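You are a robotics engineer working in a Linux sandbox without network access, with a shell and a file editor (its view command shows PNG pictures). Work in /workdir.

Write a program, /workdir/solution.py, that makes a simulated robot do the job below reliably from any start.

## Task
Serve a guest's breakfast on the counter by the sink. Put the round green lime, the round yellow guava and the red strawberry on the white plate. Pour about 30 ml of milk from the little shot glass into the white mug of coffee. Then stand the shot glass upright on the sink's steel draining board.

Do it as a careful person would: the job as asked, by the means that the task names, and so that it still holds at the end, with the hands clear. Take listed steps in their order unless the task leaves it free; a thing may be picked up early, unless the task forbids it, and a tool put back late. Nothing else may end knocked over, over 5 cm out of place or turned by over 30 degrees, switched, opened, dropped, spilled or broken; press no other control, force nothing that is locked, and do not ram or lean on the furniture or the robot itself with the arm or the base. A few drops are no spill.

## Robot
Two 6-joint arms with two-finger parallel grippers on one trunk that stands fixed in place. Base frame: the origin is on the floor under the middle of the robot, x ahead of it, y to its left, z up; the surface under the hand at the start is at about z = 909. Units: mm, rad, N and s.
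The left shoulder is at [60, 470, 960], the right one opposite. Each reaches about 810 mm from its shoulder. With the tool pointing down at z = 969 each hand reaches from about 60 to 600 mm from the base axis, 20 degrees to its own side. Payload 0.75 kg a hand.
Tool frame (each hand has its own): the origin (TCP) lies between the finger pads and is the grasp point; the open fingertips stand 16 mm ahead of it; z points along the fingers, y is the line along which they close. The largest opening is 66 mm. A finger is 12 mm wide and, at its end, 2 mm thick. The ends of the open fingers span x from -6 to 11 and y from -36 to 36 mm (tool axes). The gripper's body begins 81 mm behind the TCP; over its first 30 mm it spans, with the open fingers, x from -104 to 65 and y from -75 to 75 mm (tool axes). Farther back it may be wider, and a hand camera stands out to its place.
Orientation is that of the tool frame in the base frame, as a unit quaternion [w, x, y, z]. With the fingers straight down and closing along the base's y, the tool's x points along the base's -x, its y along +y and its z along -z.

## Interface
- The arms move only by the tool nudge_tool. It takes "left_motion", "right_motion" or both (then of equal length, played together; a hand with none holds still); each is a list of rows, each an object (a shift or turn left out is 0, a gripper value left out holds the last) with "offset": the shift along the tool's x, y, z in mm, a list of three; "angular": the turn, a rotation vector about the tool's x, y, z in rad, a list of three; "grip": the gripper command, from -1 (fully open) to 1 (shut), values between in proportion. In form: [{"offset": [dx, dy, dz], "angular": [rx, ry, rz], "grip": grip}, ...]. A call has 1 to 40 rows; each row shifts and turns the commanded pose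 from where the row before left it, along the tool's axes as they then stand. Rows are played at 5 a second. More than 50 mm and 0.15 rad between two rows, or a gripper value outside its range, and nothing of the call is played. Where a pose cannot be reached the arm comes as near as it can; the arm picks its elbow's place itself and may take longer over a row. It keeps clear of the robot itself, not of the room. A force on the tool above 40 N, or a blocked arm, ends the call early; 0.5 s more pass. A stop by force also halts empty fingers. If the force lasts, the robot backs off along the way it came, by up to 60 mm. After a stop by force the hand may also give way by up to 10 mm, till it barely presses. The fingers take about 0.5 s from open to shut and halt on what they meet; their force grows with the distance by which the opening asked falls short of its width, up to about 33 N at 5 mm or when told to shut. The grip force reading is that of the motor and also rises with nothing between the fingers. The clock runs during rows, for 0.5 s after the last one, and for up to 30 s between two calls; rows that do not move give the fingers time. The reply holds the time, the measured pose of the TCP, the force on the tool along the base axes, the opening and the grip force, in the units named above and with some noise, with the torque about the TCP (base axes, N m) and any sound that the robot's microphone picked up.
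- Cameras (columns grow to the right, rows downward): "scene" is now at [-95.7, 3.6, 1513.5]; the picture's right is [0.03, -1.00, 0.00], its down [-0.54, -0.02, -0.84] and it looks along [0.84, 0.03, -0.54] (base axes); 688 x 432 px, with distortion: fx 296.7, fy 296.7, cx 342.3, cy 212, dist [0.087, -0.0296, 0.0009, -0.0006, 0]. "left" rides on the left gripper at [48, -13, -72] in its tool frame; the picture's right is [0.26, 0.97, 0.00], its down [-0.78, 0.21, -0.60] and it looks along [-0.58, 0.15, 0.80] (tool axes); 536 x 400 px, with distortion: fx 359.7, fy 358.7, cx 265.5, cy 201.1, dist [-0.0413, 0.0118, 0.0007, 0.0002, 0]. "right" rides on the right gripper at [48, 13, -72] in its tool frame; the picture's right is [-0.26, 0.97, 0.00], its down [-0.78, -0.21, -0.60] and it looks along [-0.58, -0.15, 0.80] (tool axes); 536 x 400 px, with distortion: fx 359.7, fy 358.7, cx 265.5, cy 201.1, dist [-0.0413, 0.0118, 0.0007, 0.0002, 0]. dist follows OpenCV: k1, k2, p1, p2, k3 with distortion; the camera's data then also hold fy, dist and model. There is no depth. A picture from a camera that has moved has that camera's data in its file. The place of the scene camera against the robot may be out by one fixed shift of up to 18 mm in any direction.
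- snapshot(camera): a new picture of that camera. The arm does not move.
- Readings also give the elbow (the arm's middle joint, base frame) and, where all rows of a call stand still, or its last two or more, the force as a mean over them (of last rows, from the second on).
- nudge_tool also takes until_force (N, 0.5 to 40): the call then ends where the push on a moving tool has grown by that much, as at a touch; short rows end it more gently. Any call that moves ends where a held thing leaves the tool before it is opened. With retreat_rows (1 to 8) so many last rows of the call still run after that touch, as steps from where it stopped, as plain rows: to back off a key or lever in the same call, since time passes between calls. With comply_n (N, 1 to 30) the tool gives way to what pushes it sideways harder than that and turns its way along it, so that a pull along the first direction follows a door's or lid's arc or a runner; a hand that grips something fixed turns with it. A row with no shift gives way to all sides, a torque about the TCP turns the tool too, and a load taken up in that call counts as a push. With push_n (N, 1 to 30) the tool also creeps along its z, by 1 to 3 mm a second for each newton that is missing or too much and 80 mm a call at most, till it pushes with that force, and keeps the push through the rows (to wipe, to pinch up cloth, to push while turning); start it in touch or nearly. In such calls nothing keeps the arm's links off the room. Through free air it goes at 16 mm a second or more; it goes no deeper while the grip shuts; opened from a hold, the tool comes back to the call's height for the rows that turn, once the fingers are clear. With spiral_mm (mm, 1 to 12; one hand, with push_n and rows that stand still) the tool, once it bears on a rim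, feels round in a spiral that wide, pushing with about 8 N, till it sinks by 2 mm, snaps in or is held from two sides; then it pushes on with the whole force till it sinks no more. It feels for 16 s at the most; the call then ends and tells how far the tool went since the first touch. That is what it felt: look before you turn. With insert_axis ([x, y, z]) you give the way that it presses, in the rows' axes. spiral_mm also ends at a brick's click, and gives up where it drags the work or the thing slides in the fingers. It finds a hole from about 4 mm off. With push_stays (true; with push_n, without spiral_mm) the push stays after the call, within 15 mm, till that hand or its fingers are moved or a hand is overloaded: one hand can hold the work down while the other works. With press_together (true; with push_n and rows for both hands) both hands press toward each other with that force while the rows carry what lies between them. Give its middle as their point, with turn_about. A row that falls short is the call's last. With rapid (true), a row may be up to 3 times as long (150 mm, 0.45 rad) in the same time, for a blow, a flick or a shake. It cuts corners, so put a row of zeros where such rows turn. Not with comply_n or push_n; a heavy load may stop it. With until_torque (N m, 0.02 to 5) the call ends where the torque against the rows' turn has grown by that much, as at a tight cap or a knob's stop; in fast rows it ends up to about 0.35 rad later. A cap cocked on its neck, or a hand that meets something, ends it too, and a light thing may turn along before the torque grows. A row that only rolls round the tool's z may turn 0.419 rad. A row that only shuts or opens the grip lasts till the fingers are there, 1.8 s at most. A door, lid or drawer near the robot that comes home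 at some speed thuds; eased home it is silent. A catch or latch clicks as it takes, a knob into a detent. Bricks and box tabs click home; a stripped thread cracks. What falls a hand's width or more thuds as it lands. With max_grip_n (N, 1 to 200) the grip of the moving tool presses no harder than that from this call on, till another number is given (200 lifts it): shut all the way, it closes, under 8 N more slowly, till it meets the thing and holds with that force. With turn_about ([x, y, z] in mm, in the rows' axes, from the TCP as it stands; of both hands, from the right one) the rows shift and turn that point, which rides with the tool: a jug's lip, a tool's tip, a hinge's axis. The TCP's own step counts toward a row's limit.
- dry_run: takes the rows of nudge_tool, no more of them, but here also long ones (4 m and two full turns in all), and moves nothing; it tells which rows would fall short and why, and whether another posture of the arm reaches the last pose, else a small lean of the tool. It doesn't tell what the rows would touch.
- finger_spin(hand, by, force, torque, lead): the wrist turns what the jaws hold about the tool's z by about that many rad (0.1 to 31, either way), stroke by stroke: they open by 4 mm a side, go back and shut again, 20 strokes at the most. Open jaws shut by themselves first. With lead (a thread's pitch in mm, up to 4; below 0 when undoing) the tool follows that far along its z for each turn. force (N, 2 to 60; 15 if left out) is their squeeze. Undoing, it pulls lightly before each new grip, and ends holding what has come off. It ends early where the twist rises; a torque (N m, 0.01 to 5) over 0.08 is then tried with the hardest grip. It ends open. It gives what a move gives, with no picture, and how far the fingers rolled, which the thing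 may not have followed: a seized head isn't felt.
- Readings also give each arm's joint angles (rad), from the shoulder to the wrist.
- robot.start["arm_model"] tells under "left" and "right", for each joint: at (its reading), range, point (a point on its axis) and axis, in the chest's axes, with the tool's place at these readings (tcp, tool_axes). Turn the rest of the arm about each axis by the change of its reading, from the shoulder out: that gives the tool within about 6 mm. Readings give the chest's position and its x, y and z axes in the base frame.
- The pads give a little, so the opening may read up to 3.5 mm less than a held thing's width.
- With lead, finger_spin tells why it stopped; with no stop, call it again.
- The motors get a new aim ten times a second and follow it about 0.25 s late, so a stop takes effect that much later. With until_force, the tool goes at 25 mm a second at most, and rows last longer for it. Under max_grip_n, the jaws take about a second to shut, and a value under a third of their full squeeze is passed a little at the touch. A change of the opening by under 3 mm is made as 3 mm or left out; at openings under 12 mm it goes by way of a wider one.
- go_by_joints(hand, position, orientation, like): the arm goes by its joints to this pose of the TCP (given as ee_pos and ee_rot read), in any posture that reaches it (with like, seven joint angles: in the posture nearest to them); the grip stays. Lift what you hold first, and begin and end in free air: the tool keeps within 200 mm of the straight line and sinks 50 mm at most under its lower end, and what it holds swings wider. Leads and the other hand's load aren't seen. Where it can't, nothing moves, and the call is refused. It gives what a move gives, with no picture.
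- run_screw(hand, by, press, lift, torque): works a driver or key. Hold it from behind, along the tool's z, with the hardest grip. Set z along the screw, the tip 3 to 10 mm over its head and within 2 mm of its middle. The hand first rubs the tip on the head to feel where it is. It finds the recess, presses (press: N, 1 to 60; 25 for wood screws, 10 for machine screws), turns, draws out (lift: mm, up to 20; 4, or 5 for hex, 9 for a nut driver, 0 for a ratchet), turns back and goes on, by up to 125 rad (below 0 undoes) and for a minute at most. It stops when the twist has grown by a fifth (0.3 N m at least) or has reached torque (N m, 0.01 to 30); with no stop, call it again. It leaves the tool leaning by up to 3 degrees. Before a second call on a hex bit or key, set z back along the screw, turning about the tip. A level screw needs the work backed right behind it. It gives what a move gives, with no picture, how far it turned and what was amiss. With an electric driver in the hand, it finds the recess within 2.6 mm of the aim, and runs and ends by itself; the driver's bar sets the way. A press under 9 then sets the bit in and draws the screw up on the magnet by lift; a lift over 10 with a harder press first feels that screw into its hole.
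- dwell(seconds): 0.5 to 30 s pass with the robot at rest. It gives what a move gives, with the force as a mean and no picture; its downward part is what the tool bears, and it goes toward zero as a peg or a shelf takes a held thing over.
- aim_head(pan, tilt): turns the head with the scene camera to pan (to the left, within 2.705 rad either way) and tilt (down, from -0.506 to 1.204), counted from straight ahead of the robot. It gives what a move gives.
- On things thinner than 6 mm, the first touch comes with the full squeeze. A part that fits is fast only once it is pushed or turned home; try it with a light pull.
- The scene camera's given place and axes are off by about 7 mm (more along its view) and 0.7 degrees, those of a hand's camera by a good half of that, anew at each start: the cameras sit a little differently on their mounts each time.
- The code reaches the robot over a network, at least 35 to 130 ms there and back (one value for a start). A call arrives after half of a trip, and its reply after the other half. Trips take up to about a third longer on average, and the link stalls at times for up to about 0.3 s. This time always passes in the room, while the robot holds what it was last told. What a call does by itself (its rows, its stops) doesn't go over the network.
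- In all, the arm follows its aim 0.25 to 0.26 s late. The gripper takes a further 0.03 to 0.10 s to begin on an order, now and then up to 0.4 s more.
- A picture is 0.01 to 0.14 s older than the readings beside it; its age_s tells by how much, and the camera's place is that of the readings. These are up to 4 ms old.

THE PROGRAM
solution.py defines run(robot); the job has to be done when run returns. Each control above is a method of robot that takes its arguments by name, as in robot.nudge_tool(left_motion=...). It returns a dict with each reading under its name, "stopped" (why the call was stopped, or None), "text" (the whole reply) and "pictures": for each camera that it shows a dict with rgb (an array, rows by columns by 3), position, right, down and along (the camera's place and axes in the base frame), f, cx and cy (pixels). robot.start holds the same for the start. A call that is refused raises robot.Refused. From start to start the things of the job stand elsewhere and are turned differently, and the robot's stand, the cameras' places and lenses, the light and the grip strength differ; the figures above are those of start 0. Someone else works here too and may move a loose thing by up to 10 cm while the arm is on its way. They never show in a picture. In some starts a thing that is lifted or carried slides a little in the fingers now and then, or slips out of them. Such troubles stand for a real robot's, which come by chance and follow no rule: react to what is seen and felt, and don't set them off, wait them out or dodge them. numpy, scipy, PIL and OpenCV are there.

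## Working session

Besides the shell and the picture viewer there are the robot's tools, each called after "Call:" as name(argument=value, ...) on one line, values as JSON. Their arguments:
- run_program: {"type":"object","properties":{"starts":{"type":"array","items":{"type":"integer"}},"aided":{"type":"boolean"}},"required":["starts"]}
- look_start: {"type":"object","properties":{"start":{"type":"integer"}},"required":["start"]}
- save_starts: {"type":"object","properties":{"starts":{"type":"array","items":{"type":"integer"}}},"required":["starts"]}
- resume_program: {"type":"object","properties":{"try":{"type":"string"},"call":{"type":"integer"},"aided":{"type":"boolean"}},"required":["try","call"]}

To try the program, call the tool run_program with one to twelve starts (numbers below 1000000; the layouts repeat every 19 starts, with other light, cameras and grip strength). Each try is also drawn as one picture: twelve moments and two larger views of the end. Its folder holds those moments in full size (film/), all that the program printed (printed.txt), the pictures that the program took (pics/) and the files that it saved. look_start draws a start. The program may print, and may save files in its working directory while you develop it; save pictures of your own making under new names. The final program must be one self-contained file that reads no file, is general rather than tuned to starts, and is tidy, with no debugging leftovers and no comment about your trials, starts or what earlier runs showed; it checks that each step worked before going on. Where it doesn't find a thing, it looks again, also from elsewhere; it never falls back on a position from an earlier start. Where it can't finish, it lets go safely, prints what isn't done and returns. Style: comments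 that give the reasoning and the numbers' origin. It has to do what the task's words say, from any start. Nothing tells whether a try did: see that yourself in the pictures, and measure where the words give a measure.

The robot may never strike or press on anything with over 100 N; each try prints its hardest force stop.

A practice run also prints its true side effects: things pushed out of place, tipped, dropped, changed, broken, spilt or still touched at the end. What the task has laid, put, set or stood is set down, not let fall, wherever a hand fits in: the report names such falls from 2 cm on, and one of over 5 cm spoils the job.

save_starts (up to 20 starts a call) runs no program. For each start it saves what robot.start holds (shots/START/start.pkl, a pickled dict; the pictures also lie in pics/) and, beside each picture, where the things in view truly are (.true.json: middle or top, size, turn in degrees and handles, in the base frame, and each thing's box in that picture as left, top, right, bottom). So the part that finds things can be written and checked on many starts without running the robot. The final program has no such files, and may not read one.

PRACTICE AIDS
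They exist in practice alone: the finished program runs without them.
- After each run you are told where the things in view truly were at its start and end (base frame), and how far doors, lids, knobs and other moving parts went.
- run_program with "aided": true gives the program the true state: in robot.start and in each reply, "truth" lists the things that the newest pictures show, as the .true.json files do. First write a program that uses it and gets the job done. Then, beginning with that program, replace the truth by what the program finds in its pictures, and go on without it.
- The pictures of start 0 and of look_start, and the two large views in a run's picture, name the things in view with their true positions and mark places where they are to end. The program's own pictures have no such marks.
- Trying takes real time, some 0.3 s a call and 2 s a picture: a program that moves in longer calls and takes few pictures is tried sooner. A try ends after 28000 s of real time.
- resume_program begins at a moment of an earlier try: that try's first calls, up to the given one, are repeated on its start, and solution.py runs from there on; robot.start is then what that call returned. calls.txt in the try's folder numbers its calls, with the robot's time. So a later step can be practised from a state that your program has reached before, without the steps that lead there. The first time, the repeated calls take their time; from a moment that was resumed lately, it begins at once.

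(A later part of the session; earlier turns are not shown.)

View /workdir/pics/m0.png

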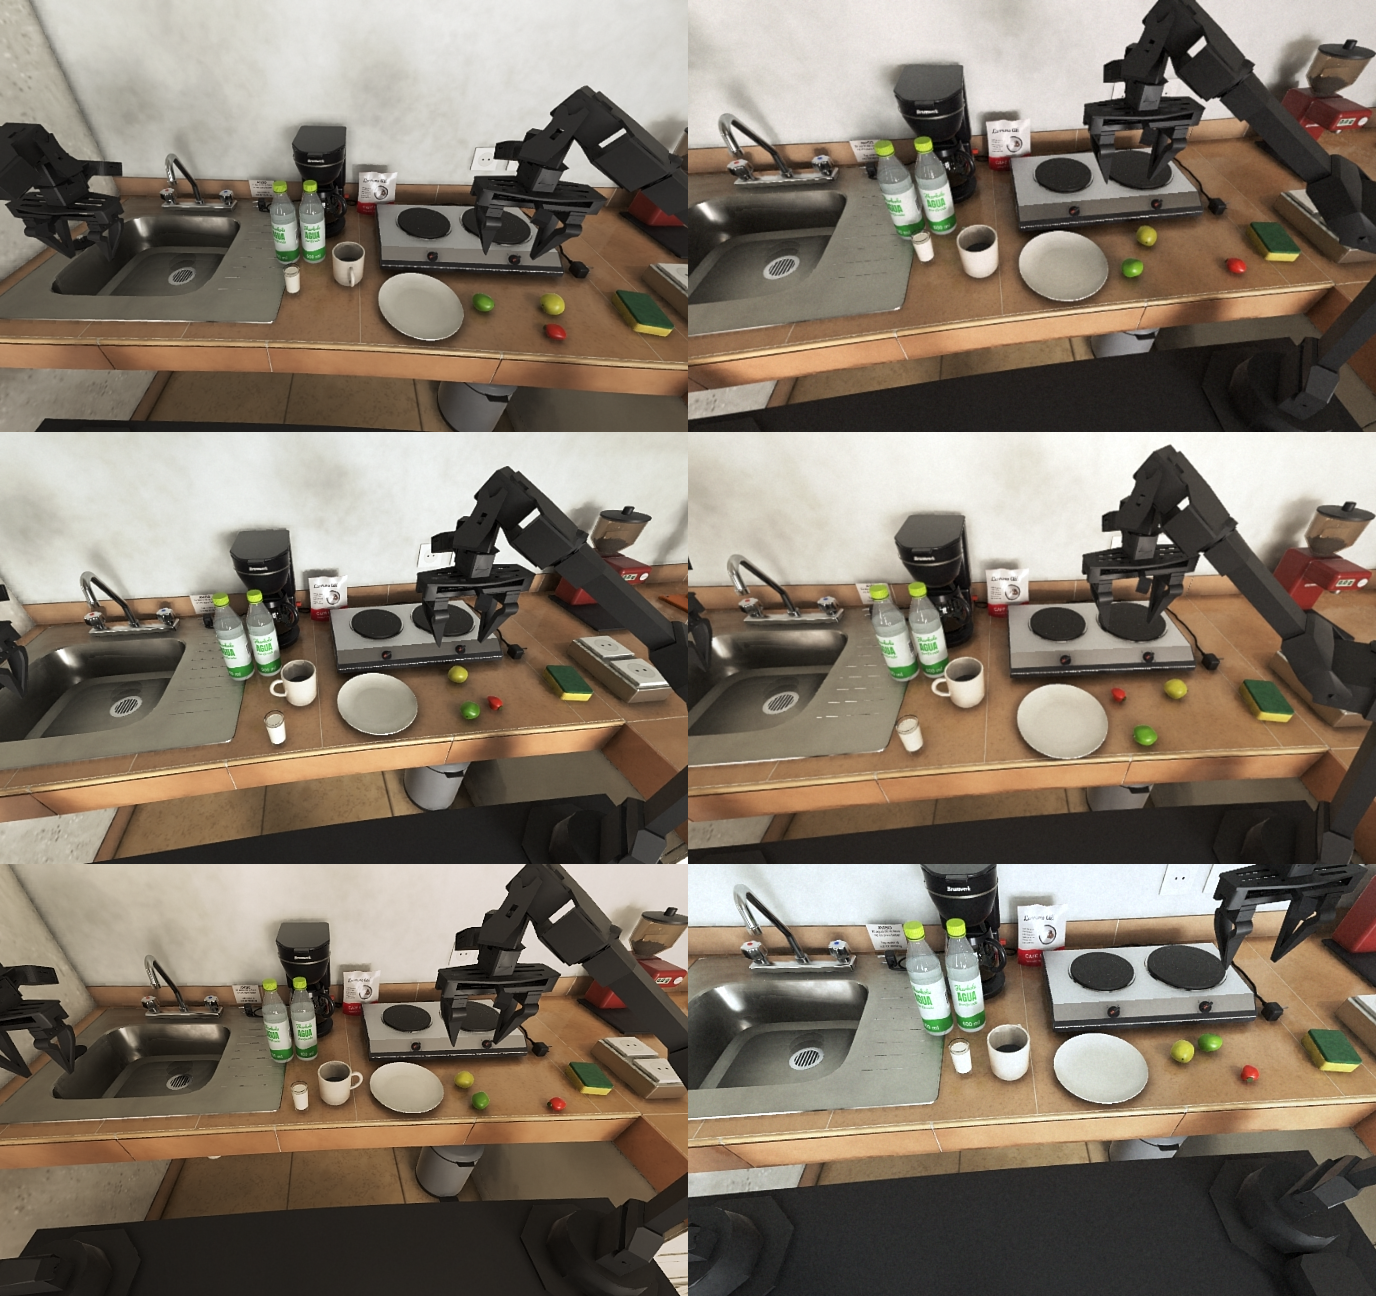

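View /workdir/pics/m6.png

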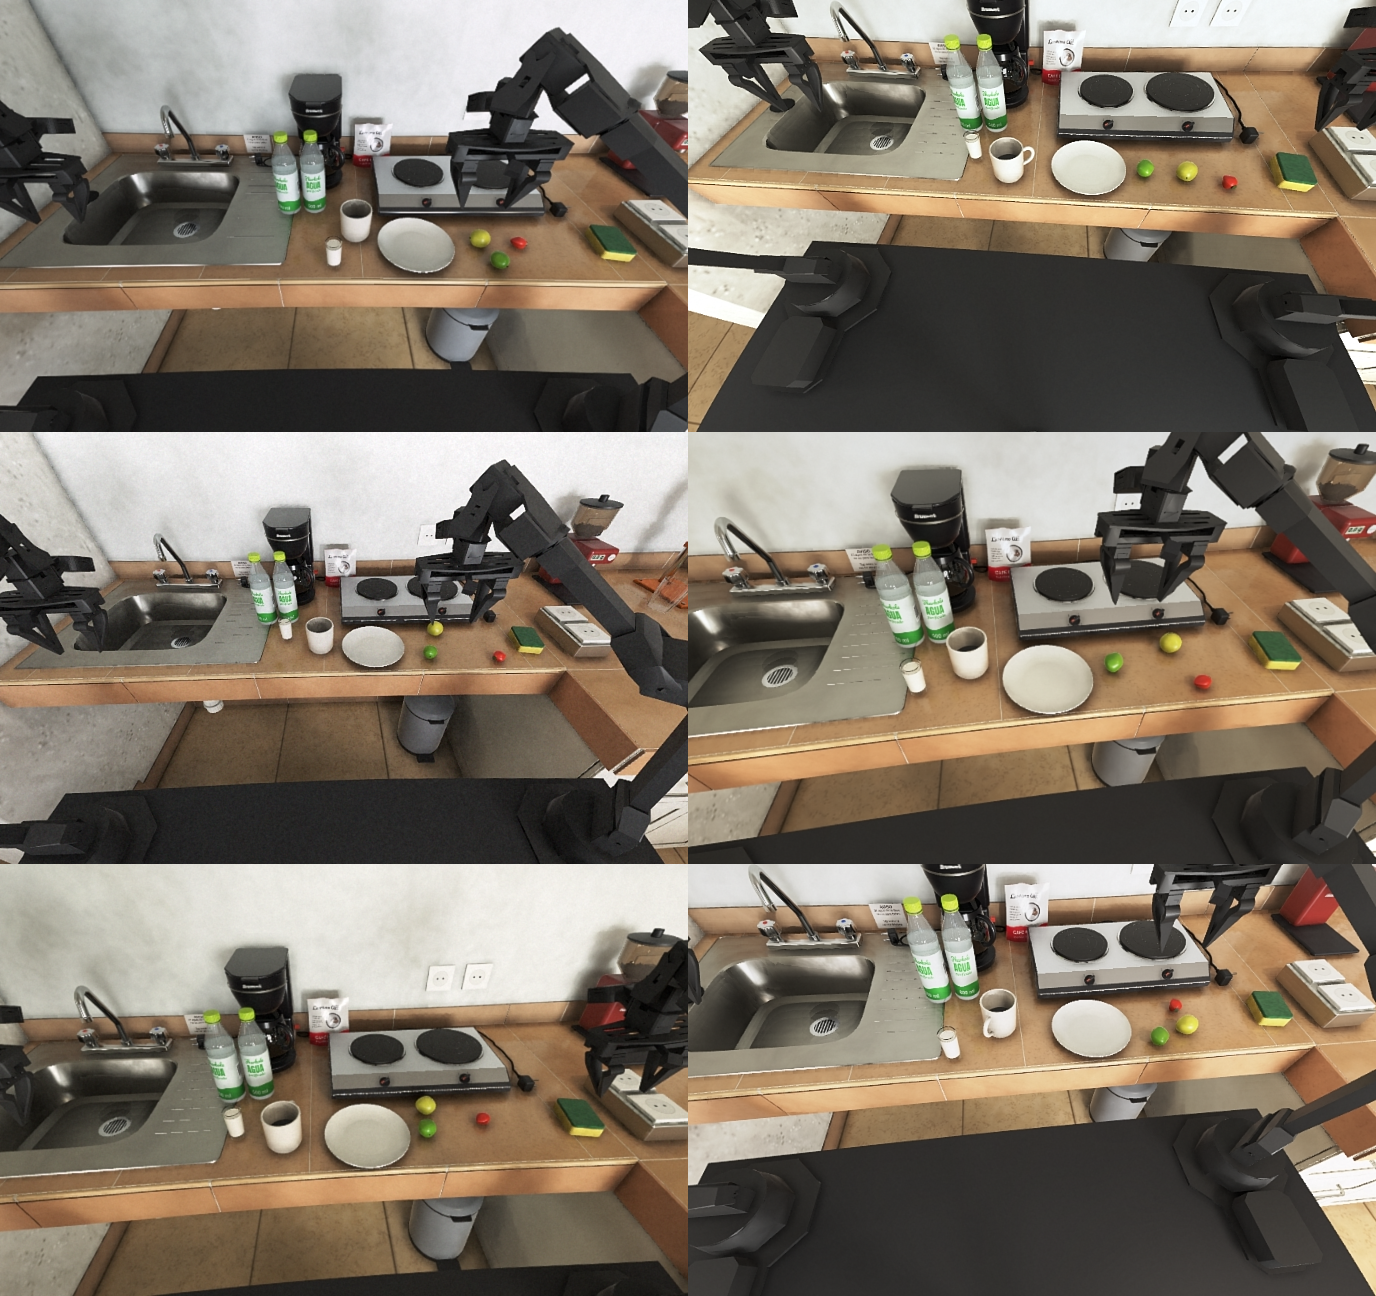

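View /workdir/pics/m12.png

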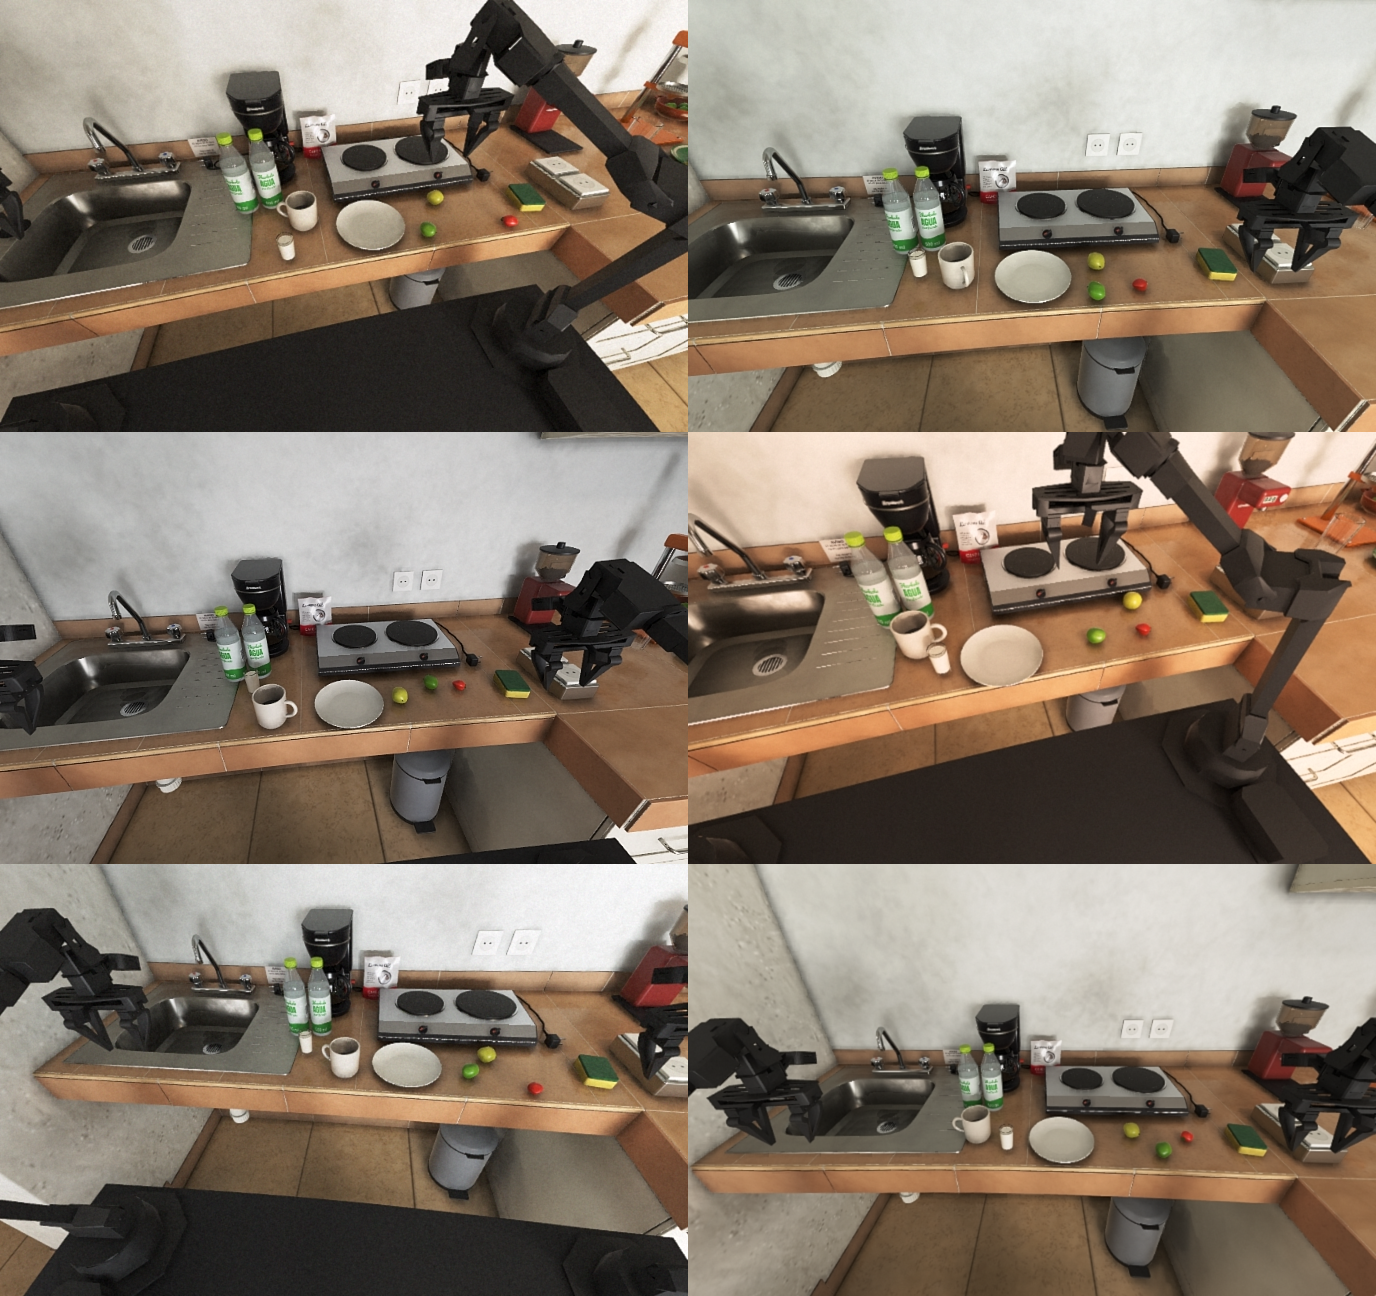

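```bash
cd /workdir; python3 -c "
from PIL import Image
import json
W=Image.new('RGB',(7*200,3*300))
for s in range(19):
    im=Image.open(f'shots/{s}/pics/000_scene.png')
    for t in json.load(open(f'shots/{s}/pics/000_scene.true.json'))['things']:
        if t['name']=='shot glass':
            b=t['box']; cx=(b[0]+b[2])//2; cy=(b[1]+b[3])//2
            W.paste(im.crop((cx-20,cy-30,cx+20,cy+30)).resize((200,300),Image.BICUBIC),((s%7)*200,(s//7)*300))
W.save('pics/glasses.png')
"
```

```text
(no output)
```

View /workdir/pics/glasses.png

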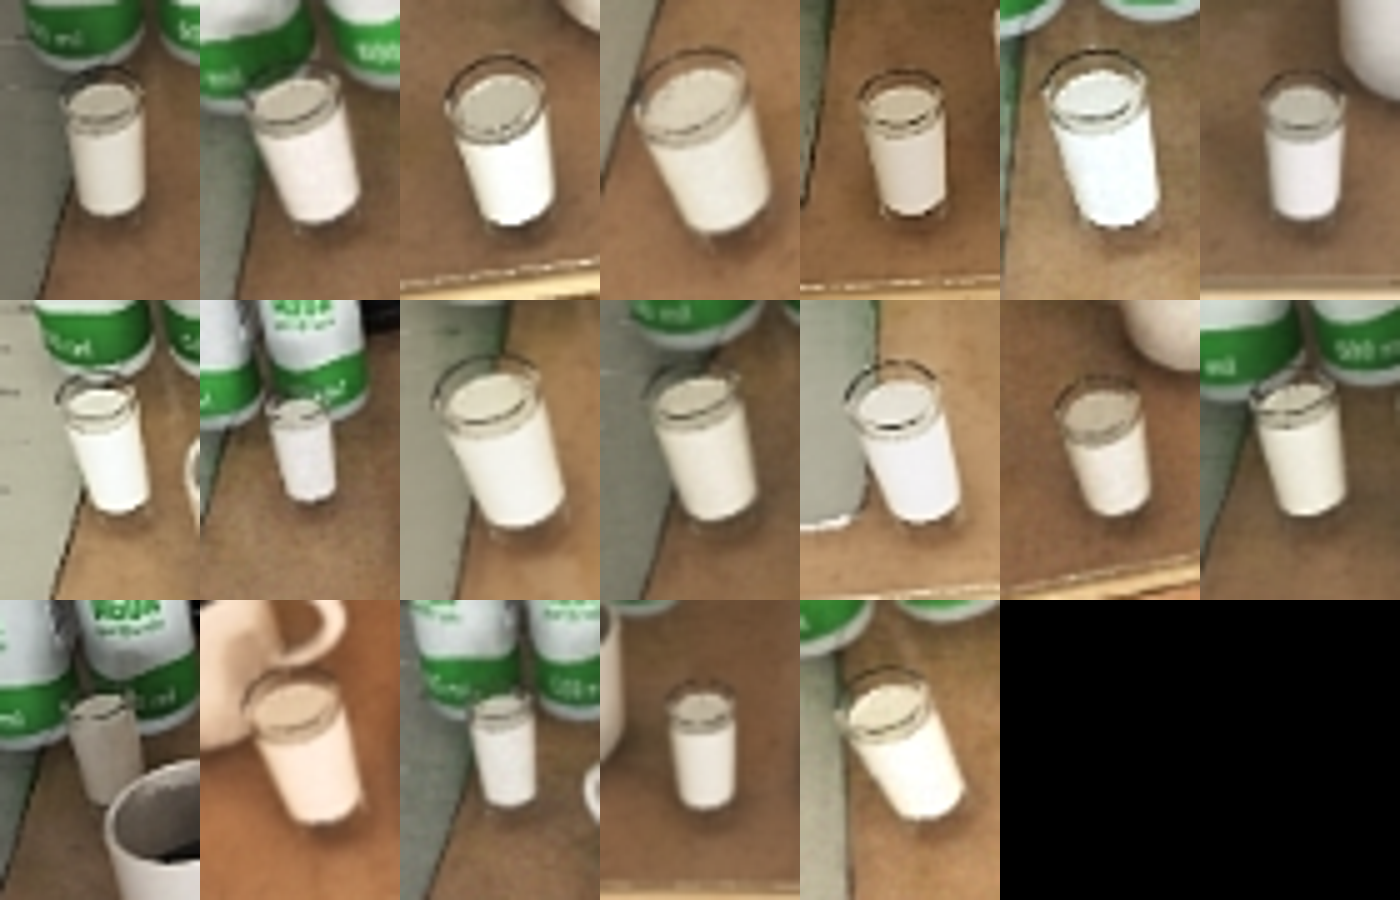

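```bash
cd /workdir; mkdir -p dev; cat > dev/camchk.py <<'E'
import json,pickle,numpy as np,cv2
from scipy.optimize import least_squares
from scipy.spatial.transform import Rotation as Rot
def proj(p,P,dp=np.zeros(3),dr=np.zeros(3)):
    R=Rot.from_rotvec(dr).as_matrix()@np.stack([p['right'],p['down'],p['along']],1)
    q=(P-p['position']-dp)@R
    x,y=q[:,0]/q[:,2],q[:,1]/q[:,2]
    k1,k2,p1,p2,k3=p['dist']; r=x*x+y*y; g=1+k1*r+k2*r*r+k3*r**3
    return np.stack([p['f']*(x*g+2*p1*x*y+p2*(r+2*x*x))+p['cx'],p['fy']*(y*g+p1*(r+2*y*y)+2*p2*x*y)+p['cy']],1)
def pts(t):
    c=np.array(t['centre']);s=np.array(t['size'])/2;a=np.linspace(0,2*np.pi,60)
    n=t['name']
    R=Rot.from_euler('z',t['yaw'],degrees=True).as_matrix()
    if n in('lime','guava','strawberry'):
        u,v=np.meshgrid(a,np.linspace(-1.57,1.57,30))
        P=np.stack([np.cos(u)*np.cos(v),np.sin(u)*np.cos(v),np.sin(v)],-1).reshape(-1,3)*s
    elif n=='lid':
        P=np.concatenate([np.stack([np.cos(a),np.sin(a),0*a+z],1) for z in(-1,1)])*s
    elif n=='side plate':
        P=np.stack([np.cos(a),np.sin(a),0*a+0.9],1)*s
    elif n=='shot glass':
        P=np.concatenate([np.stack([np.cos(a)*k,np.sin(a)*k,0*a+z],1) for z,k in((-1,.85),(1,1))])*s
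    else: return None
    return P@R.T+c
if __name__=='__main__':
  A=[]
  for s in range(19):
    d=pickle.load(open(f'shots/{s}/start.pkl','rb'));p=d['pictures']['scene']
    T=[t for t in json.load(open(f'shots/{s}/pics/000_scene.true.json'))['things'] if 'box' in t and t.get('size') and pts(t) is not None]
    def res(x):
        r=[]
        for t in T:
            u=proj(p,pts(t),x[:3],x[3:]); r+=list(np.r_[u.min(0),u.max(0)]-t['box'])
        return np.r_[r,x[:3]/15*.6,x[3:]/0.01*.6]
    o=least_squares(res,np.zeros(6),loss='soft_l1')
    e=[]
    for t in T:
        if t['name']=='lid':continue
        b=t['box'];u=proj(p,pts(t));du=(np.r_[b[0]+b[2],b[1]+b[3]]-u.min(0)-u.max(0))/2
        c=np.array([t['centre']]);J=np.stack([(proj(p,c+np.eye(3)[i])-proj(p,c))[0] for i in range(2)],1)
        e.append(np.linalg.solve(J,du))
    print(s,o.x[:3].round(1),np.degrees(o.x[3:]).round(2),np.std(o.fun).round(2),'plane err',np.mean(e,0).round(1),np.std(e,0).round(1)); A.append(np.r_[o.x,np.mean(e,0)])
  print(np.mean(A,0),np.std(A,0))
E
python3 dev/camchk.py
```

```text
0 [-1.6 12.6 -4.2] [-0.2   0.36  0.33] 0.82 plane err [  8.9 -15.5] [3.2 3. ]
1 [-7.8  2.4 -8.9] [-0.35 -0.1  -0.82] 0.82 plane err [15.2  5.6] [2.5 3.4]
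2 [19.7 -3.3 -7.7] [ 0.51 -0.06  0.22] 0.61 plane err [-14.1  -7.8] [2.5 4.1]
3 [ -0.6  -7.7 -18.4] [-0.72 -0.12  0.16] 0.68 plane err [11.1 10.1] [2.1 5.7]
4 [ 7.6  8.9 -7.6] [-0.13  0.32 -0.05] 0.58 plane err [  4.4 -12.1] [1.  4.1]
5 [-5.5 -5.2  2.2] [-0.39  0.86  0.59] 0.69 plane err [13.3  3. ] [3.2 1.7]
6 [-1.6 -8.5  0.6] [-0.19 -0.13  0.44] 0.63 plane err [-4.5  8.1] [2.9 1.4]
7 [ -3.9  -5.4 -20. ] [0.89 0.55 0.34] 0.66 plane err [ 35.1 -17.3] [ 3.  12.9]
8 [-1.4 -1.8 -6.4] [ 0.26  0.38 -0.54] 0.54 plane err [20.9  0.8] [3.4 5.1]
9 [  2.4  -2.1 -15.9] [-0.03  0.47  0.21] 0.61 plane err [19.4 -6.6] [2.7 8.1]
10 [  0.3   1.5 -11.9] [ 0.44  0.01 -0.25] 0.4 plane err [13.7 -7.5] [3.4 5.6]
11 [-16.5 -13.6   6.3] [-0.44 -0.11 -0.46] 0.83 plane err [ 8.9 26.6] [1.9 4.2]
12 [-3.8  1.6 -7.4] [ 0.62  0.12 -0.33] 0.75 plane err [ 16.1 -11. ] [4.1 5.7]
13 [ -4.5 -15.7 -12.4] [-0.5   0.19  0.6 ] 0.52 plane err [19.5 11.1] [5.7 4.8]
14 [-1.1  3.9 -3.1] [ 0.19  0.02 -0.13] 0.46 plane err [ 6.1 -5.8] [2.2 1.7]
15 [-6.  -1.1 -8.7] [ 0.04 -0.24  0.23] 0.63 plane err [ 8.9 -3.7] [1.6 3. ]
16 [-13.7   7.   -4.7] [ 0.64 -0.25 -0.61] 0.47 plane err [18.2 -8.8] [5.9 2.6]
17 [ 11.1   3.9 -11.6] [ 0.56  0.16 -0.77] 0.48 plane err [11.  -8.6] [5.6 6.1]
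18 [ -0.2  -8.2 -12.8] [0.03 0.28 0.28] 0.67 plane err [14.8 -1.6] [2.5 6.1]
[-1.43702079e+00 -1.62138423e+00 -8.03214549e+00  1.12475475e-03
  2.49464349e-03 -5.02436308e-04  1.19494678e+01 -2.16891494e+00] [7.88724908e+00 7.19428196e+00 6.57665216e+00 7.70480085e-03
 5.06231459e-03 7.67124148e-03 9.94629936e+00 1.05662966e+01]
```

```bash
cd /workdir; cat > dev/lib0.py <<'E'
import math, pickle
import numpy as np, cv2
from scipy.spatial.transform import Rotation as Rot
def rv(v): return Rot.from_rotvec(v).as_matrix()
def rlog(R): return Rot.from_matrix(R).as_rotvec()
def q2R(q): return Rot.from_quat([q[1],q[2],q[3],q[0]]).as_matrix()
def tool(heading,pitch,roll=0.0):
    h=np.array([math.cos(heading),math.sin(heading),0]);Z=np.array([0,0,1.])
    z=math.cos(pitch)*h-math.sin(pitch)*Z; y=np.cross(Z,h)
    return np.stack([np.cross(y,z),y,z],1)@rv([0,0,roll])
SH={'left':np.array([60,470,960.]),'right':np.array([60,-470,960.])}
def radial(side,p): return math.atan2(p[1]-SH[side][1],p[0]-SH[side][0])
LOG=[]
class Bot:
    def __init__(s,robot):
        s.r=robot; s.last=robot.start
        s.cmd={k:s.pose(k) for k in SH}
    def pose(s,k): return np.array(s.last[k+'_ee_pos'],float),q2R(s.last[k+'_ee_rot'])
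    def call(s,name,tag='',**kw):
        o=getattr(s.r,name)(**kw); 
        if 'left_ee_pos' in o: s.last=o
        LOG.append((name,tag,kw,o,dict(s.cmd))); return o
    def rows(s,k,poses,step=30,turn=0.1):
        p,R=s.cmd[k]; rows=[]
        for p1,R1 in poses:
            p0,R0=p,R; w=rlog(R0.T@R1)
            n=max(1,int(math.ceil(max(np.linalg.norm(p1-p0)/step,np.linalg.norm(w)/turn))))
            for i in range(1,n+1):
                pn=p0+(p1-p0)*i/n; Rn=R0@rv(w*i/n)
                rows.append({'offset':(R.T@(pn-p)).tolist(),'angular':rlog(R.T@Rn).tolist()}); p,R=pn,Rn
        s.cmd[k]=(p,R); return rows
    def go(s,k,p,R,tag='',step=30,turn=0.1,**kw):
        rows=s.rows(k,[(np.array(p,float),R)],step,turn)
        for i in range(0,len(rows),40):
            o=s.call('nudge_tool',tag,**{k+'_motion':rows[i:i+40]},**kw)
        s.show(k,tag); return o
    def grip(s,k,g,**kw):
        o=s.call('nudge_tool','grip',**{k+'_motion':[{'grip':g}]},**kw); s.show(k,'grip'); return o
    def show(s,k,tag):
        p,R=s.pose(k); pc,Rc=s.cmd[k]; o=s.last
        print(len(LOG),tag,k,'t',o['t'],'pos',p,'d',(p-pc).round(1),'dr',np.degrees(rlog(R@Rc.T)).round(1),'F',o[k+'_ft_force'],'op',o[k+'_opening'],o[k+'_grip_force'],'q',o[k+'_joint angles'],o['stopped'],list(o.get('pictures',{})))
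    def snap(s,c,tag=''): return s.call('snapshot',tag,camera=c)
def truth(o,name,key='centre'):
    tr=o['truth']
    for t in tr:
        if t['name']==name and key in t: return np.array(t[key],float)
def dump(): pickle.dump(LOG,open('log.pkl','wb'))
E
cat > dev/e1.py <<'E'
def run(robot):
    b=Bot(robot); st=robot.start
    print(st['truth'])
    try:
        o=b.call('aim_head',pan=0.0,tilt=0.8); print(o['text']); print(o.keys())
        o=b.snap('scene'); print(o['text']); print(o.keys())
        G=truth(st,'shot glass'); M=truth(st,'coffee mug'); L=truth(st,'lime')
        P=math.radians(45); hd=radial('left',G); R=tool(hd,P); h=np.array([math.cos(hd),math.sin(hd),0])
        o=b.go('left',G-150*h+[0,0,150],R,'far'); print(o['text']); b.snap('left','far')
        b.go('left',G-100*h+[0,0,60],R,'mid'); b.snap('left','mid')
        b.go('left',G-70*h+[0,0,20],R,'near'); b.snap('left','near'); b.snap('scene','near')
        b.call('nudge_tool','zero',left_motion=[{'offset':[0,0,0]}]*2); b.show('left','zero')
        for i in range(3): b.go('left',b.cmd['left'][0]+[0,0,3],R,'up3')
        for i in range(3): b.go('left',b.cmd['left'][0]-[0,0,3],R,'dn3')
        for i in range(3): b.go('left',b.cmd['left'][0]+[0,3,0],R,'y3')
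        for i in range(3): b.go('left',b.cmd['left'][0]-[0,3,0],R,'-y3')
        hr=radial('right',L)
        for dz,p in ((200,90),(120,90),(60,90),(60,70),(60,50),(150,50)):
            b.go('right',L+[0,0,dz],tool(hr,math.radians(p)),f'lime{dz}_{p}'); b.snap('right',f'lime{dz}_{p}')
        b.go('right',[330,-100,1080],tool(math.radians(70),math.radians(55)),'peek'); b.snap('right','peek'); b.snap('scene','peek')
    finally: dump()
E
cat dev/lib0.py dev/e1.py > solution.py
```

```text
(no output)
```

Call:
run_program(starts=[0], aided=true)

```text
start 0: the program ran to its end; ended at 27 s after 37 calls; force stops 0; side effects: none; picture: runs/002_start0/film.png
truly, at the start (base frame, mm): strawberry middle [334.0, -424.0, 937.0], turned -126.0 degrees; side plate top [390.0, -150.0, 931.0], turned -90.0 degrees; guava middle [405.0, -453.0, 946.0], turned -74.0 degrees; lime middle [399.0, -297.0, 944.0], turned 75.0 degrees; shot glass middle [426.0, 158.0, 963.0], turned 91.0 degrees; coffee mug middle [468.0, 18.0, 967.0], turned -170.0 degrees; draining board top [460.0, 285.0, 923.0], turned -90.0 degrees; side plate middle [390.0, -150.0, 935.0], turned -90.0 degrees; small plate dial middle [522.0, -205.0, 974.0], turned to 0.0 degrees (shut 0.0, open 240.0); lid middle [555.0, 197.0, 1158.0], turned -115.0 degrees; water bottle middle [555.0, 197.0, 1043.0], turned -115.0 degrees; large plate dial middle [522.0, -415.0, 974.0], turned to 0.0 degrees (shut 0.0, open 240.0); lid middle [562.0, 122.0, 1158.0], turned -85.0 degrees; tap spout middle [737.0, 546.0, 1097.0], turned to 0.0 degrees (shut -60.0, open 45.0)
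truly, at the end (base frame, mm): strawberry middle [334.0, -424.0, 937.0], turned -126.0 degrees; side plate top [390.0, -150.0, 931.0], turned -90.0 degrees; guava middle [405.0, -453.0, 946.0], turned -74.0 degrees; lime middle [399.0, -297.0, 944.0], turned 75.0 degrees; shot glass middle [426.0, 158.0, 963.0], turned 91.0 degrees; coffee mug middle [468.0, 18.0, 967.0], turned -170.0 degrees; side plate middle [390.0, -150.0, 935.0], turned -90.0 degrees; water bottle middle [555.0, 197.0, 1043.0], turned -115.0 degrees; water bottle middle [562.0, 122.0, 1043.0], turned -85.0 degrees; lid middle [555.0, 197.0, 1158.0], turned -115.0 degrees; lid middle [562.0, 122.0, 1158.0], turned -85.0 degrees; coffee jug middle [707.0, 98.0, 1013.0], turned -128.0 degrees; large plate dial middle [522.0, -415.0, 974.0], turned to 0.0 degrees (shut 0.0, open 240.0); hot plate middle [640.0, -300.0, 957.0], turned -90.0 degrees; coffee maker middle [759.0, 115.0, 1065.0], turned -90.0 degrees
truly, parts that move: small plate dial turns from 0 (shut) to 240 (open) degrees: 0 at the start, 0 to 0 on the way, 0 at the end; large plate dial turns from 0 (shut) to 240 (open) degrees: 0 at the start, 0 to 0 on the way, 0 at the end; tap spout turns from -60 (shut) to 45 (open) degrees: 0 at the start, 0 to 0 on the way, 0 at the end
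 2.229, -0.023, 0.316, 0.01] None []
16 dn3 left t 12.1 pos [374.5 204.3 985. ] d [1.8 0.9 2. ] dr [ 0.6 -0.4 -0.1] F [2.8, -2.0, 6.2] op 66.1 0.0 q [0.705, -0.18, 0.0, 2.232, -0.024, 0.305, 0.014] None []
17 y3 left t 12.8 pos [373.2 206.5 981.1] d [ 0.5  0.1 -1.9] dr [ 0.8 -0.   0. ] F [2.5, -4.7, 5.0] op 66.1 0.0 q [0.702, -0.18, 0.0, 2.244, -0.01, 0.3, -0.002] None []
18 y3 left t 13.6 pos [373.7 208.3 980. ] d [ 1.  -1.1 -3. ] dr [ 0.8  0.1 -0.2] F [4.7, -6.4, 4.0] op 66.1 0.0 q [0.695, -0.18, 0.0, 2.248, 0.007, 0.298, -0.026] None []
19 y3 left t 14.4 pos [373.5 211.2 977.6] d [ 0.8 -1.2 -5.4] dr [ 1.   0.2 -0.2] F [6.8, -7.1, 0.1] op 66.1 0.1 q [0.686, -0.18, 0.0, 2.253, 0.03, 0.298, -0.054] None []
20 -y3 left t 15.1 pos [373.5 211.3 977.6] d [ 0.8  1.9 -5.4] dr [ 1.1  0.3 -0.1] F [4.1, -1.2, 1.5] op 66.1 0.1 q [0.688, -0.18, 0.0, 2.255, 0.012, 0.298, -0.033] None []
21 -y3 left t 15.9 pos [372.2 209.5 977.5] d [-0.5  3.1 -5.5] dr [ 1.1  0.3 -0.1] F [-0.4, 2.4, 0.5] op 66.1 0.1 q [0.696, -0.18, 0.0, 2.255, -0.009, 0.298, -0.007] None []
22 -y3 left t 16.7 pos [371.7 207.2 978.9] d [-1.   3.8 -4.1] dr [1. 0. 0.] F [-4.8, 6.6, -3.5] op 66.1 0.0 q [0.705, -0.18, 0.0, 2.251, -0.03, 0.298, 0.017] None []
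23 lime200_90 right t 18.4 pos [ 397.5 -296.2 1149.2] d [-1.5  0.8  5.2] dr [ 0.5 -0.6 -0.2] F [1.0, 0.7, 7.7] op 66.1 0.1 q [0.475, 0.115, 0.0, 1.124, 0.003, 1.89, 0.007] None []
25 lime120_90 right t 19.6 pos [ 400.5 -297.1 1056.6] d [ 1.5 -0.1 -7.4] dr [-0.4  1.2 -0.1] F [15.4, 8.0, 5.9] op 66.1 0.0 q [0.468, 0.091, 0.0, 1.47, 0.003, 1.604, -0.002] None []
27 lime60_90 right t 20.7 pos [ 398.2 -298.3 1002.5] d [-0.8 -1.3 -1.5] dr [ 0.   0.4 -0.1] F [8.1, 5.7, 5.5] op 66.1 0.1 q [0.468, 0.086, 0.0, 1.658, 0.003, 1.405, -0.003] None []
29 lime60_70 right t 22.1 pos [ 400.3 -297.7  998. ] d [ 1.3 -0.7 -6. ] dr [-0.6  1.4 -0.1] F [13.5, 5.1, 2.8] op 66.1 0.2 q [0.468, -0.103, 0.0, 1.934, 0.003, 0.99, -0.005] None []
31 lime60_50 right t 23.5 pos [ 399.7 -297.5  999.3] d [ 0.7 -0.5 -4.7] dr [-0.3  1.3 -0.1] F [11.8, 6.8, 2.4] op 66.1 0.0 q [0.468, -0.272, 0.0, 2.218, 0.012, 0.52, -0.01] None []
33 lime150_50 right t 24.7 pos [ 399.1 -297.1 1082. ] d [  0.1  -0.1 -12. ] dr [-0.4  1.3 -0.1] F [0.9, 1.8, -7.1] op 66.1 0.2 q [0.469, -0.337, 0.0, 1.99, 0.005, 0.815, -0.003] None []
35 peek right t 27.0 pos [ 331.8 -104.  1079.7] d [ 1.8 -4.  -0.3] dr [-0.1 -0.2 -0.5] F [-8.4, -10.1, -8.0] op 66.1 0.0 q [0.841, -0.038, 0.0, 1.672, 0.255, 0.946, -0.463] None []
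```

```bash
cd /workdir; ls runs/002_start0 runs/002_start0/*/ | head -120 | tr '\n' ' '; echo; cut -c1-260 runs/002_start0/printed.txt | sed -n 2,100p | grep -v '^right_\|^left_\|^chest'
```

```text
runs/002_start0: calls.txt film film.png log.pkl pics printed.txt solution.py  runs/002_start0/film/: 00_0s.png 01_1s.png 02_1s.png 03_6s.png 04_7s.png 05_12s.png 06_12s.png 07_18s.png 08_24s.png 09_27s.png 10_27s.png 11_27s.png  runs/002_start0/pics/: 000_left.json 000_left.png 000_right.json 000_right.png 000_scene.json 000_scene.png 002_scene.json 002_scene.png 004_left.json 004_left.png 006_left.json 006_left.png 009_left.json 009_left.png 010_scene.json 010_scene.png 027_right.json 027_right.png 029_right.json 029_right.png 031_right.json 031_right.png 033_right.json 033_right.png 036_right.json 036_right.png 038_right.json 038_right.png 040_right.json 040_right.png 041_scene.json 041_scene.png 
t: 1.2
head pan, tilt: [0.0, 0.799]
dict_keys(['stopped', 'text', 't', 'left_ee_pos', 'left_ee_rot', 'left_ft_force', 'left_ft_torque', 'left_opening', 'left_grip_force', 'left_joint angles', 'left_elbow', 'right_ee_pos', 'right_ee_rot', 'right_ft_force', 'right_ft_torque', 'right_opening', 'rig
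taken
dict_keys(['stopped', 'text', 'taken', 'truth', 'pictures'])
3 far left t 4.0 pos [ 311.   255.2 1113.5] d [-0.8 -0.1  0.5] dr [0.5 0.3 0.1] F [5.0, -1.4, 6.7] op 66.1 0.0 q [0.716, -0.562, 0.0, 2.098, -0.016, 0.831, 0.016] None []
t: 4.0
left joints allow a turn about the tool's z of: [2.967, -2.967]
head pan, tilt: [0.0, 0.799]
5 mid left t 5.4 pos [ 351.7  222.8 1026.7] d [ 1.8 -0.1  3.7] dr [ 0.4 -0.5  0. ] F [-0.2, -1.8, 6.3] op 66.1 0.0 q [0.705, -0.339, 0.0, 2.232, -0.014, 0.461, 0.003] None []
7 near left t 6.5 pos [373.9 205.1 985.2] d [1.2 1.7 2.2] dr [ 0.8 -0.3 -0.1] F [-5.2, 3.0, 3.2] op 66.1 0.1 q [0.703, -0.183, 0.0, 2.234, -0.014, 0.311, -0.002] None []
10 zero left t 7.5 pos [374.1 205.  984. ] d [1.4 1.6 1. ] dr [ 0.8 -0.2 -0.3] F [-4.8, 5.3, 3.0] op 66.1 0.0 q [0.703, -0.18, 0.0, 2.234, -0.014, 0.309, 0.0] None []
11 up3 left t 8.3 pos [374.1 205.8 983.5] d [ 1.4  2.4 -2.5] dr [ 1.  -0.1 -0.1] F [-4.9, 5.4, -5.2] op 66.1 0.0 q [0.703, -0.18, 0.0, 2.232, -0.019, 0.314, 0.007] None []
12 up3 left t 9.0 pos [373.6 205.9 983.6] d [ 0.9  2.5 -5.4] dr [1.1 0.2 0.1] F [-1.9, 4.2, -6.6] op 66.1 0.1 q [0.705, -0.18, 0.0, 2.229, -0.026, 0.325, 0.016] None []
13 up3 left t 9.8 pos [373.1 205.7 983.9] d [ 0.4  2.3 -8.1] dr [1.4 0.6 0.1] F [-2.6, 0.8, -8.8] op 66.1 0.1 q [0.705, -0.18, 0.0, 2.227, -0.023, 0.332, 0.012] None []
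14 dn3 left t 10.6 pos [373.5 205.1 984.6] d [ 0.8  1.7 -4.4] dr [ 1.1  0.4 -0.1] F [3.6, -1.0, 1.6] op 66.1 0.0 q [0.705, -0.18, 0.0, 2.225, -0.023, 0.328, 0.012] None []
15 dn3 left t 11.3 pos [374.2 204.5 985.1] d [ 1.5  1.1 -0.9] dr [ 0.8 -0.  -0.2] F [4.7, -3.5, 4.8] op 66.1 0.2 q [0.705, -0.18, 0.0, 2.229, -0.023, 0.316, 0.01] None []
16 dn3 left t 12.1 pos [374.5 204.3 985. ] d [1.8 0.9 2. ] dr [ 0.6 -0.4 -0.1] F [2.8, -2.0, 6.2] op 66.1 0.0 q [0.705, -0.18, 0.0, 2.232, -0.024, 0.305, 0.014] None []
17 y3 left t 12.8 pos [373.2 206.5 981.1] d [ 0.5  0.1 -1.9] dr [ 0.8 -0.   0. ] F [2.5, -4.7, 5.0] op 66.1 0.0 q [0.702, -0.18, 0.0, 2.244, -0.01, 0.3, -0.002] None []
18 y3 left t 13.6 pos [373.7 208.3 980. ] d [ 1.  -1.1 -3. ] dr [ 0.8  0.1 -0.2] F [4.7, -6.4, 4.0] op 66.1 0.0 q [0.695, -0.18, 0.0, 2.248, 0.007, 0.298, -0.026] None []
19 y3 left t 14.4 pos [373.5 211.2 977.6] d [ 0.8 -1.2 -5.4] dr [ 1.   0.2 -0.2] F [6.8, -7.1, 0.1] op 66.1 0.1 q [0.686, -0.18, 0.0, 2.253, 0.03, 0.298, -0.054] None []
20 -y3 left t 15.1 pos [373.5 211.3 977.6] d [ 0.8  1.9 -5.4] dr [ 1.1  0.3 -0.1] F [4.1, -1.2, 1.5] op 66.1 0.1 q [0.688, -0.18, 0.0, 2.255, 0.012, 0.298, -0.033] None []
21 -y3 left t 15.9 pos [372.2 209.5 977.5] d [-0.5  3.1 -5.5] dr [ 1.1  0.3 -0.1] F [-0.4, 2.4, 0.5] op 66.1 0.1 q [0.696, -0.18, 0.0, 2.255, -0.009, 0.298, -0.007] None []
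22 -y3 left t 16.7 pos [371.7 207.2 978.9] d [-1.   3.8 -4.1] dr [1. 0. 0.] F [-4.8, 6.6, -3.5] op 66.1 0.0 q [0.705, -0.18, 0.0, 2.251, -0.03, 0.298, 0.017] None []
23 lime200_90 right t 18.4 pos [ 397.5 -296.2 1149.2] d [-1.5  0.8  5.2] dr [ 0.5 -0.6 -0.2] F [1.0, 0.7, 7.7] op 66.1 0.1 q [0.475, 0.115, 0.0, 1.124, 0.003, 1.89, 0.007] None []
25 lime120_90 right t 19.6 pos [ 400.5 -297.1 1056.6] d [ 1.5 -0.1 -7.4] dr [-0.4  1.2 -0.1] F [15.4, 8.0, 5.9] op 66.1 0.0 q [0.468, 0.091, 0.0, 1.47, 0.003, 1.604, -0.002] None []
27 lime60_90 right t 20.7 pos [ 398.2 -298.3 1002.5] d [-0.8 -1.3 -1.5] dr [ 0.   0.4 -0.1] F [8.1, 5.7, 5.5] op 66.1 0.1 q [0.468, 0.086, 0.0, 1.658, 0.003, 1.405, -0.003] None []
29 lime60_70 right t 22.1 pos [ 400.3 -297.7  998. ] d [ 1.3 -0.7 -6. ] dr [-0.6  1.4 -0.1] F [13.5, 5.1, 2.8] op 66.1 0.2 q [0.468, -0.103, 0.0, 1.934, 0.003, 0.99, -0.005] None []
31 lime60_50 right t 23.5 pos [ 399.7 -297.5  999.3] d [ 0.7 -0.5 -4.7] dr [-0.3  1.3 -0.1] F [11.8, 6.8, 2.4] op 66.1 0.0 q [0.468, -0.272, 0.0, 2.218, 0.012, 0.52, -0.01] None []
33 lime150_50 right t 24.7 pos [ 399.1 -297.1 1082. ] d [  0.1  -0.1 -12. ] dr [-0.4  1.3 -0.1] F [0.9, 1.8, -7.1] op 66.1 0.2 q [0.469, -0.337, 0.0, 1.99, 0.005, 0.815, -0.003] None []
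35 peek right t 27.0 pos [ 331.8 -104.  1079.7] d [ 1.8 -4.  -0.3] dr [-0.1 -0.2 -0.5] F [-8.4, -10.1, -8.0] op 66.1 0.0 q [0.841, -0.038, 0.0, 1.672, 0.255, 0.946, -0.463] None []
```

```bash
cd /workdir; cat > dev/mont.py <<'E'
import sys,glob
from PIL import Image,ImageDraw
def mont(files,out,cols=3,scale=1.0,flip=True):
    ims=[]
    for f in files:
        im=Image.open(f).convert('RGB')
        if flip and ('left' in f.split('/')[-1] or 'right' in f.split('/')[-1]): im=im.rotate(180)
        if scale!=1: im=im.resize((int(im.width*scale),int(im.height*scale)),Image.LANCZOS)
        ImageDraw.Draw(im).text((3,3),f.split('/')[-1],fill=(255,0,255)); ims.append(im)
    w=max(i.width for i in ims);h=max(i.height for i in ims)
    W=Image.new('RGB',(w*min(cols,len(ims)),h*((len(ims)+cols-1)//cols)))
    for i,im in enumerate(ims): W.paste(im,((i%cols)*w,(i//cols)*h))
    W.save(out)
if __name__=='__main__':
    mont(sys.argv[4:],sys.argv[1],int(sys.argv[2]),float(sys.argv[3]))
E
cd runs/002_start0/pics; python3 /workdir/dev/mont.py /workdir/pics/a.png 3 1 004_left.png 006_left.png 009_left.png 027_right.png 029_right.png 031_right.png 033_right.png 036_right.png 040_right.png;  python3 /workdir/dev/mont.py /workdir/pics/b.png 1 2 041_scene.png
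```

```text
(no output)
```

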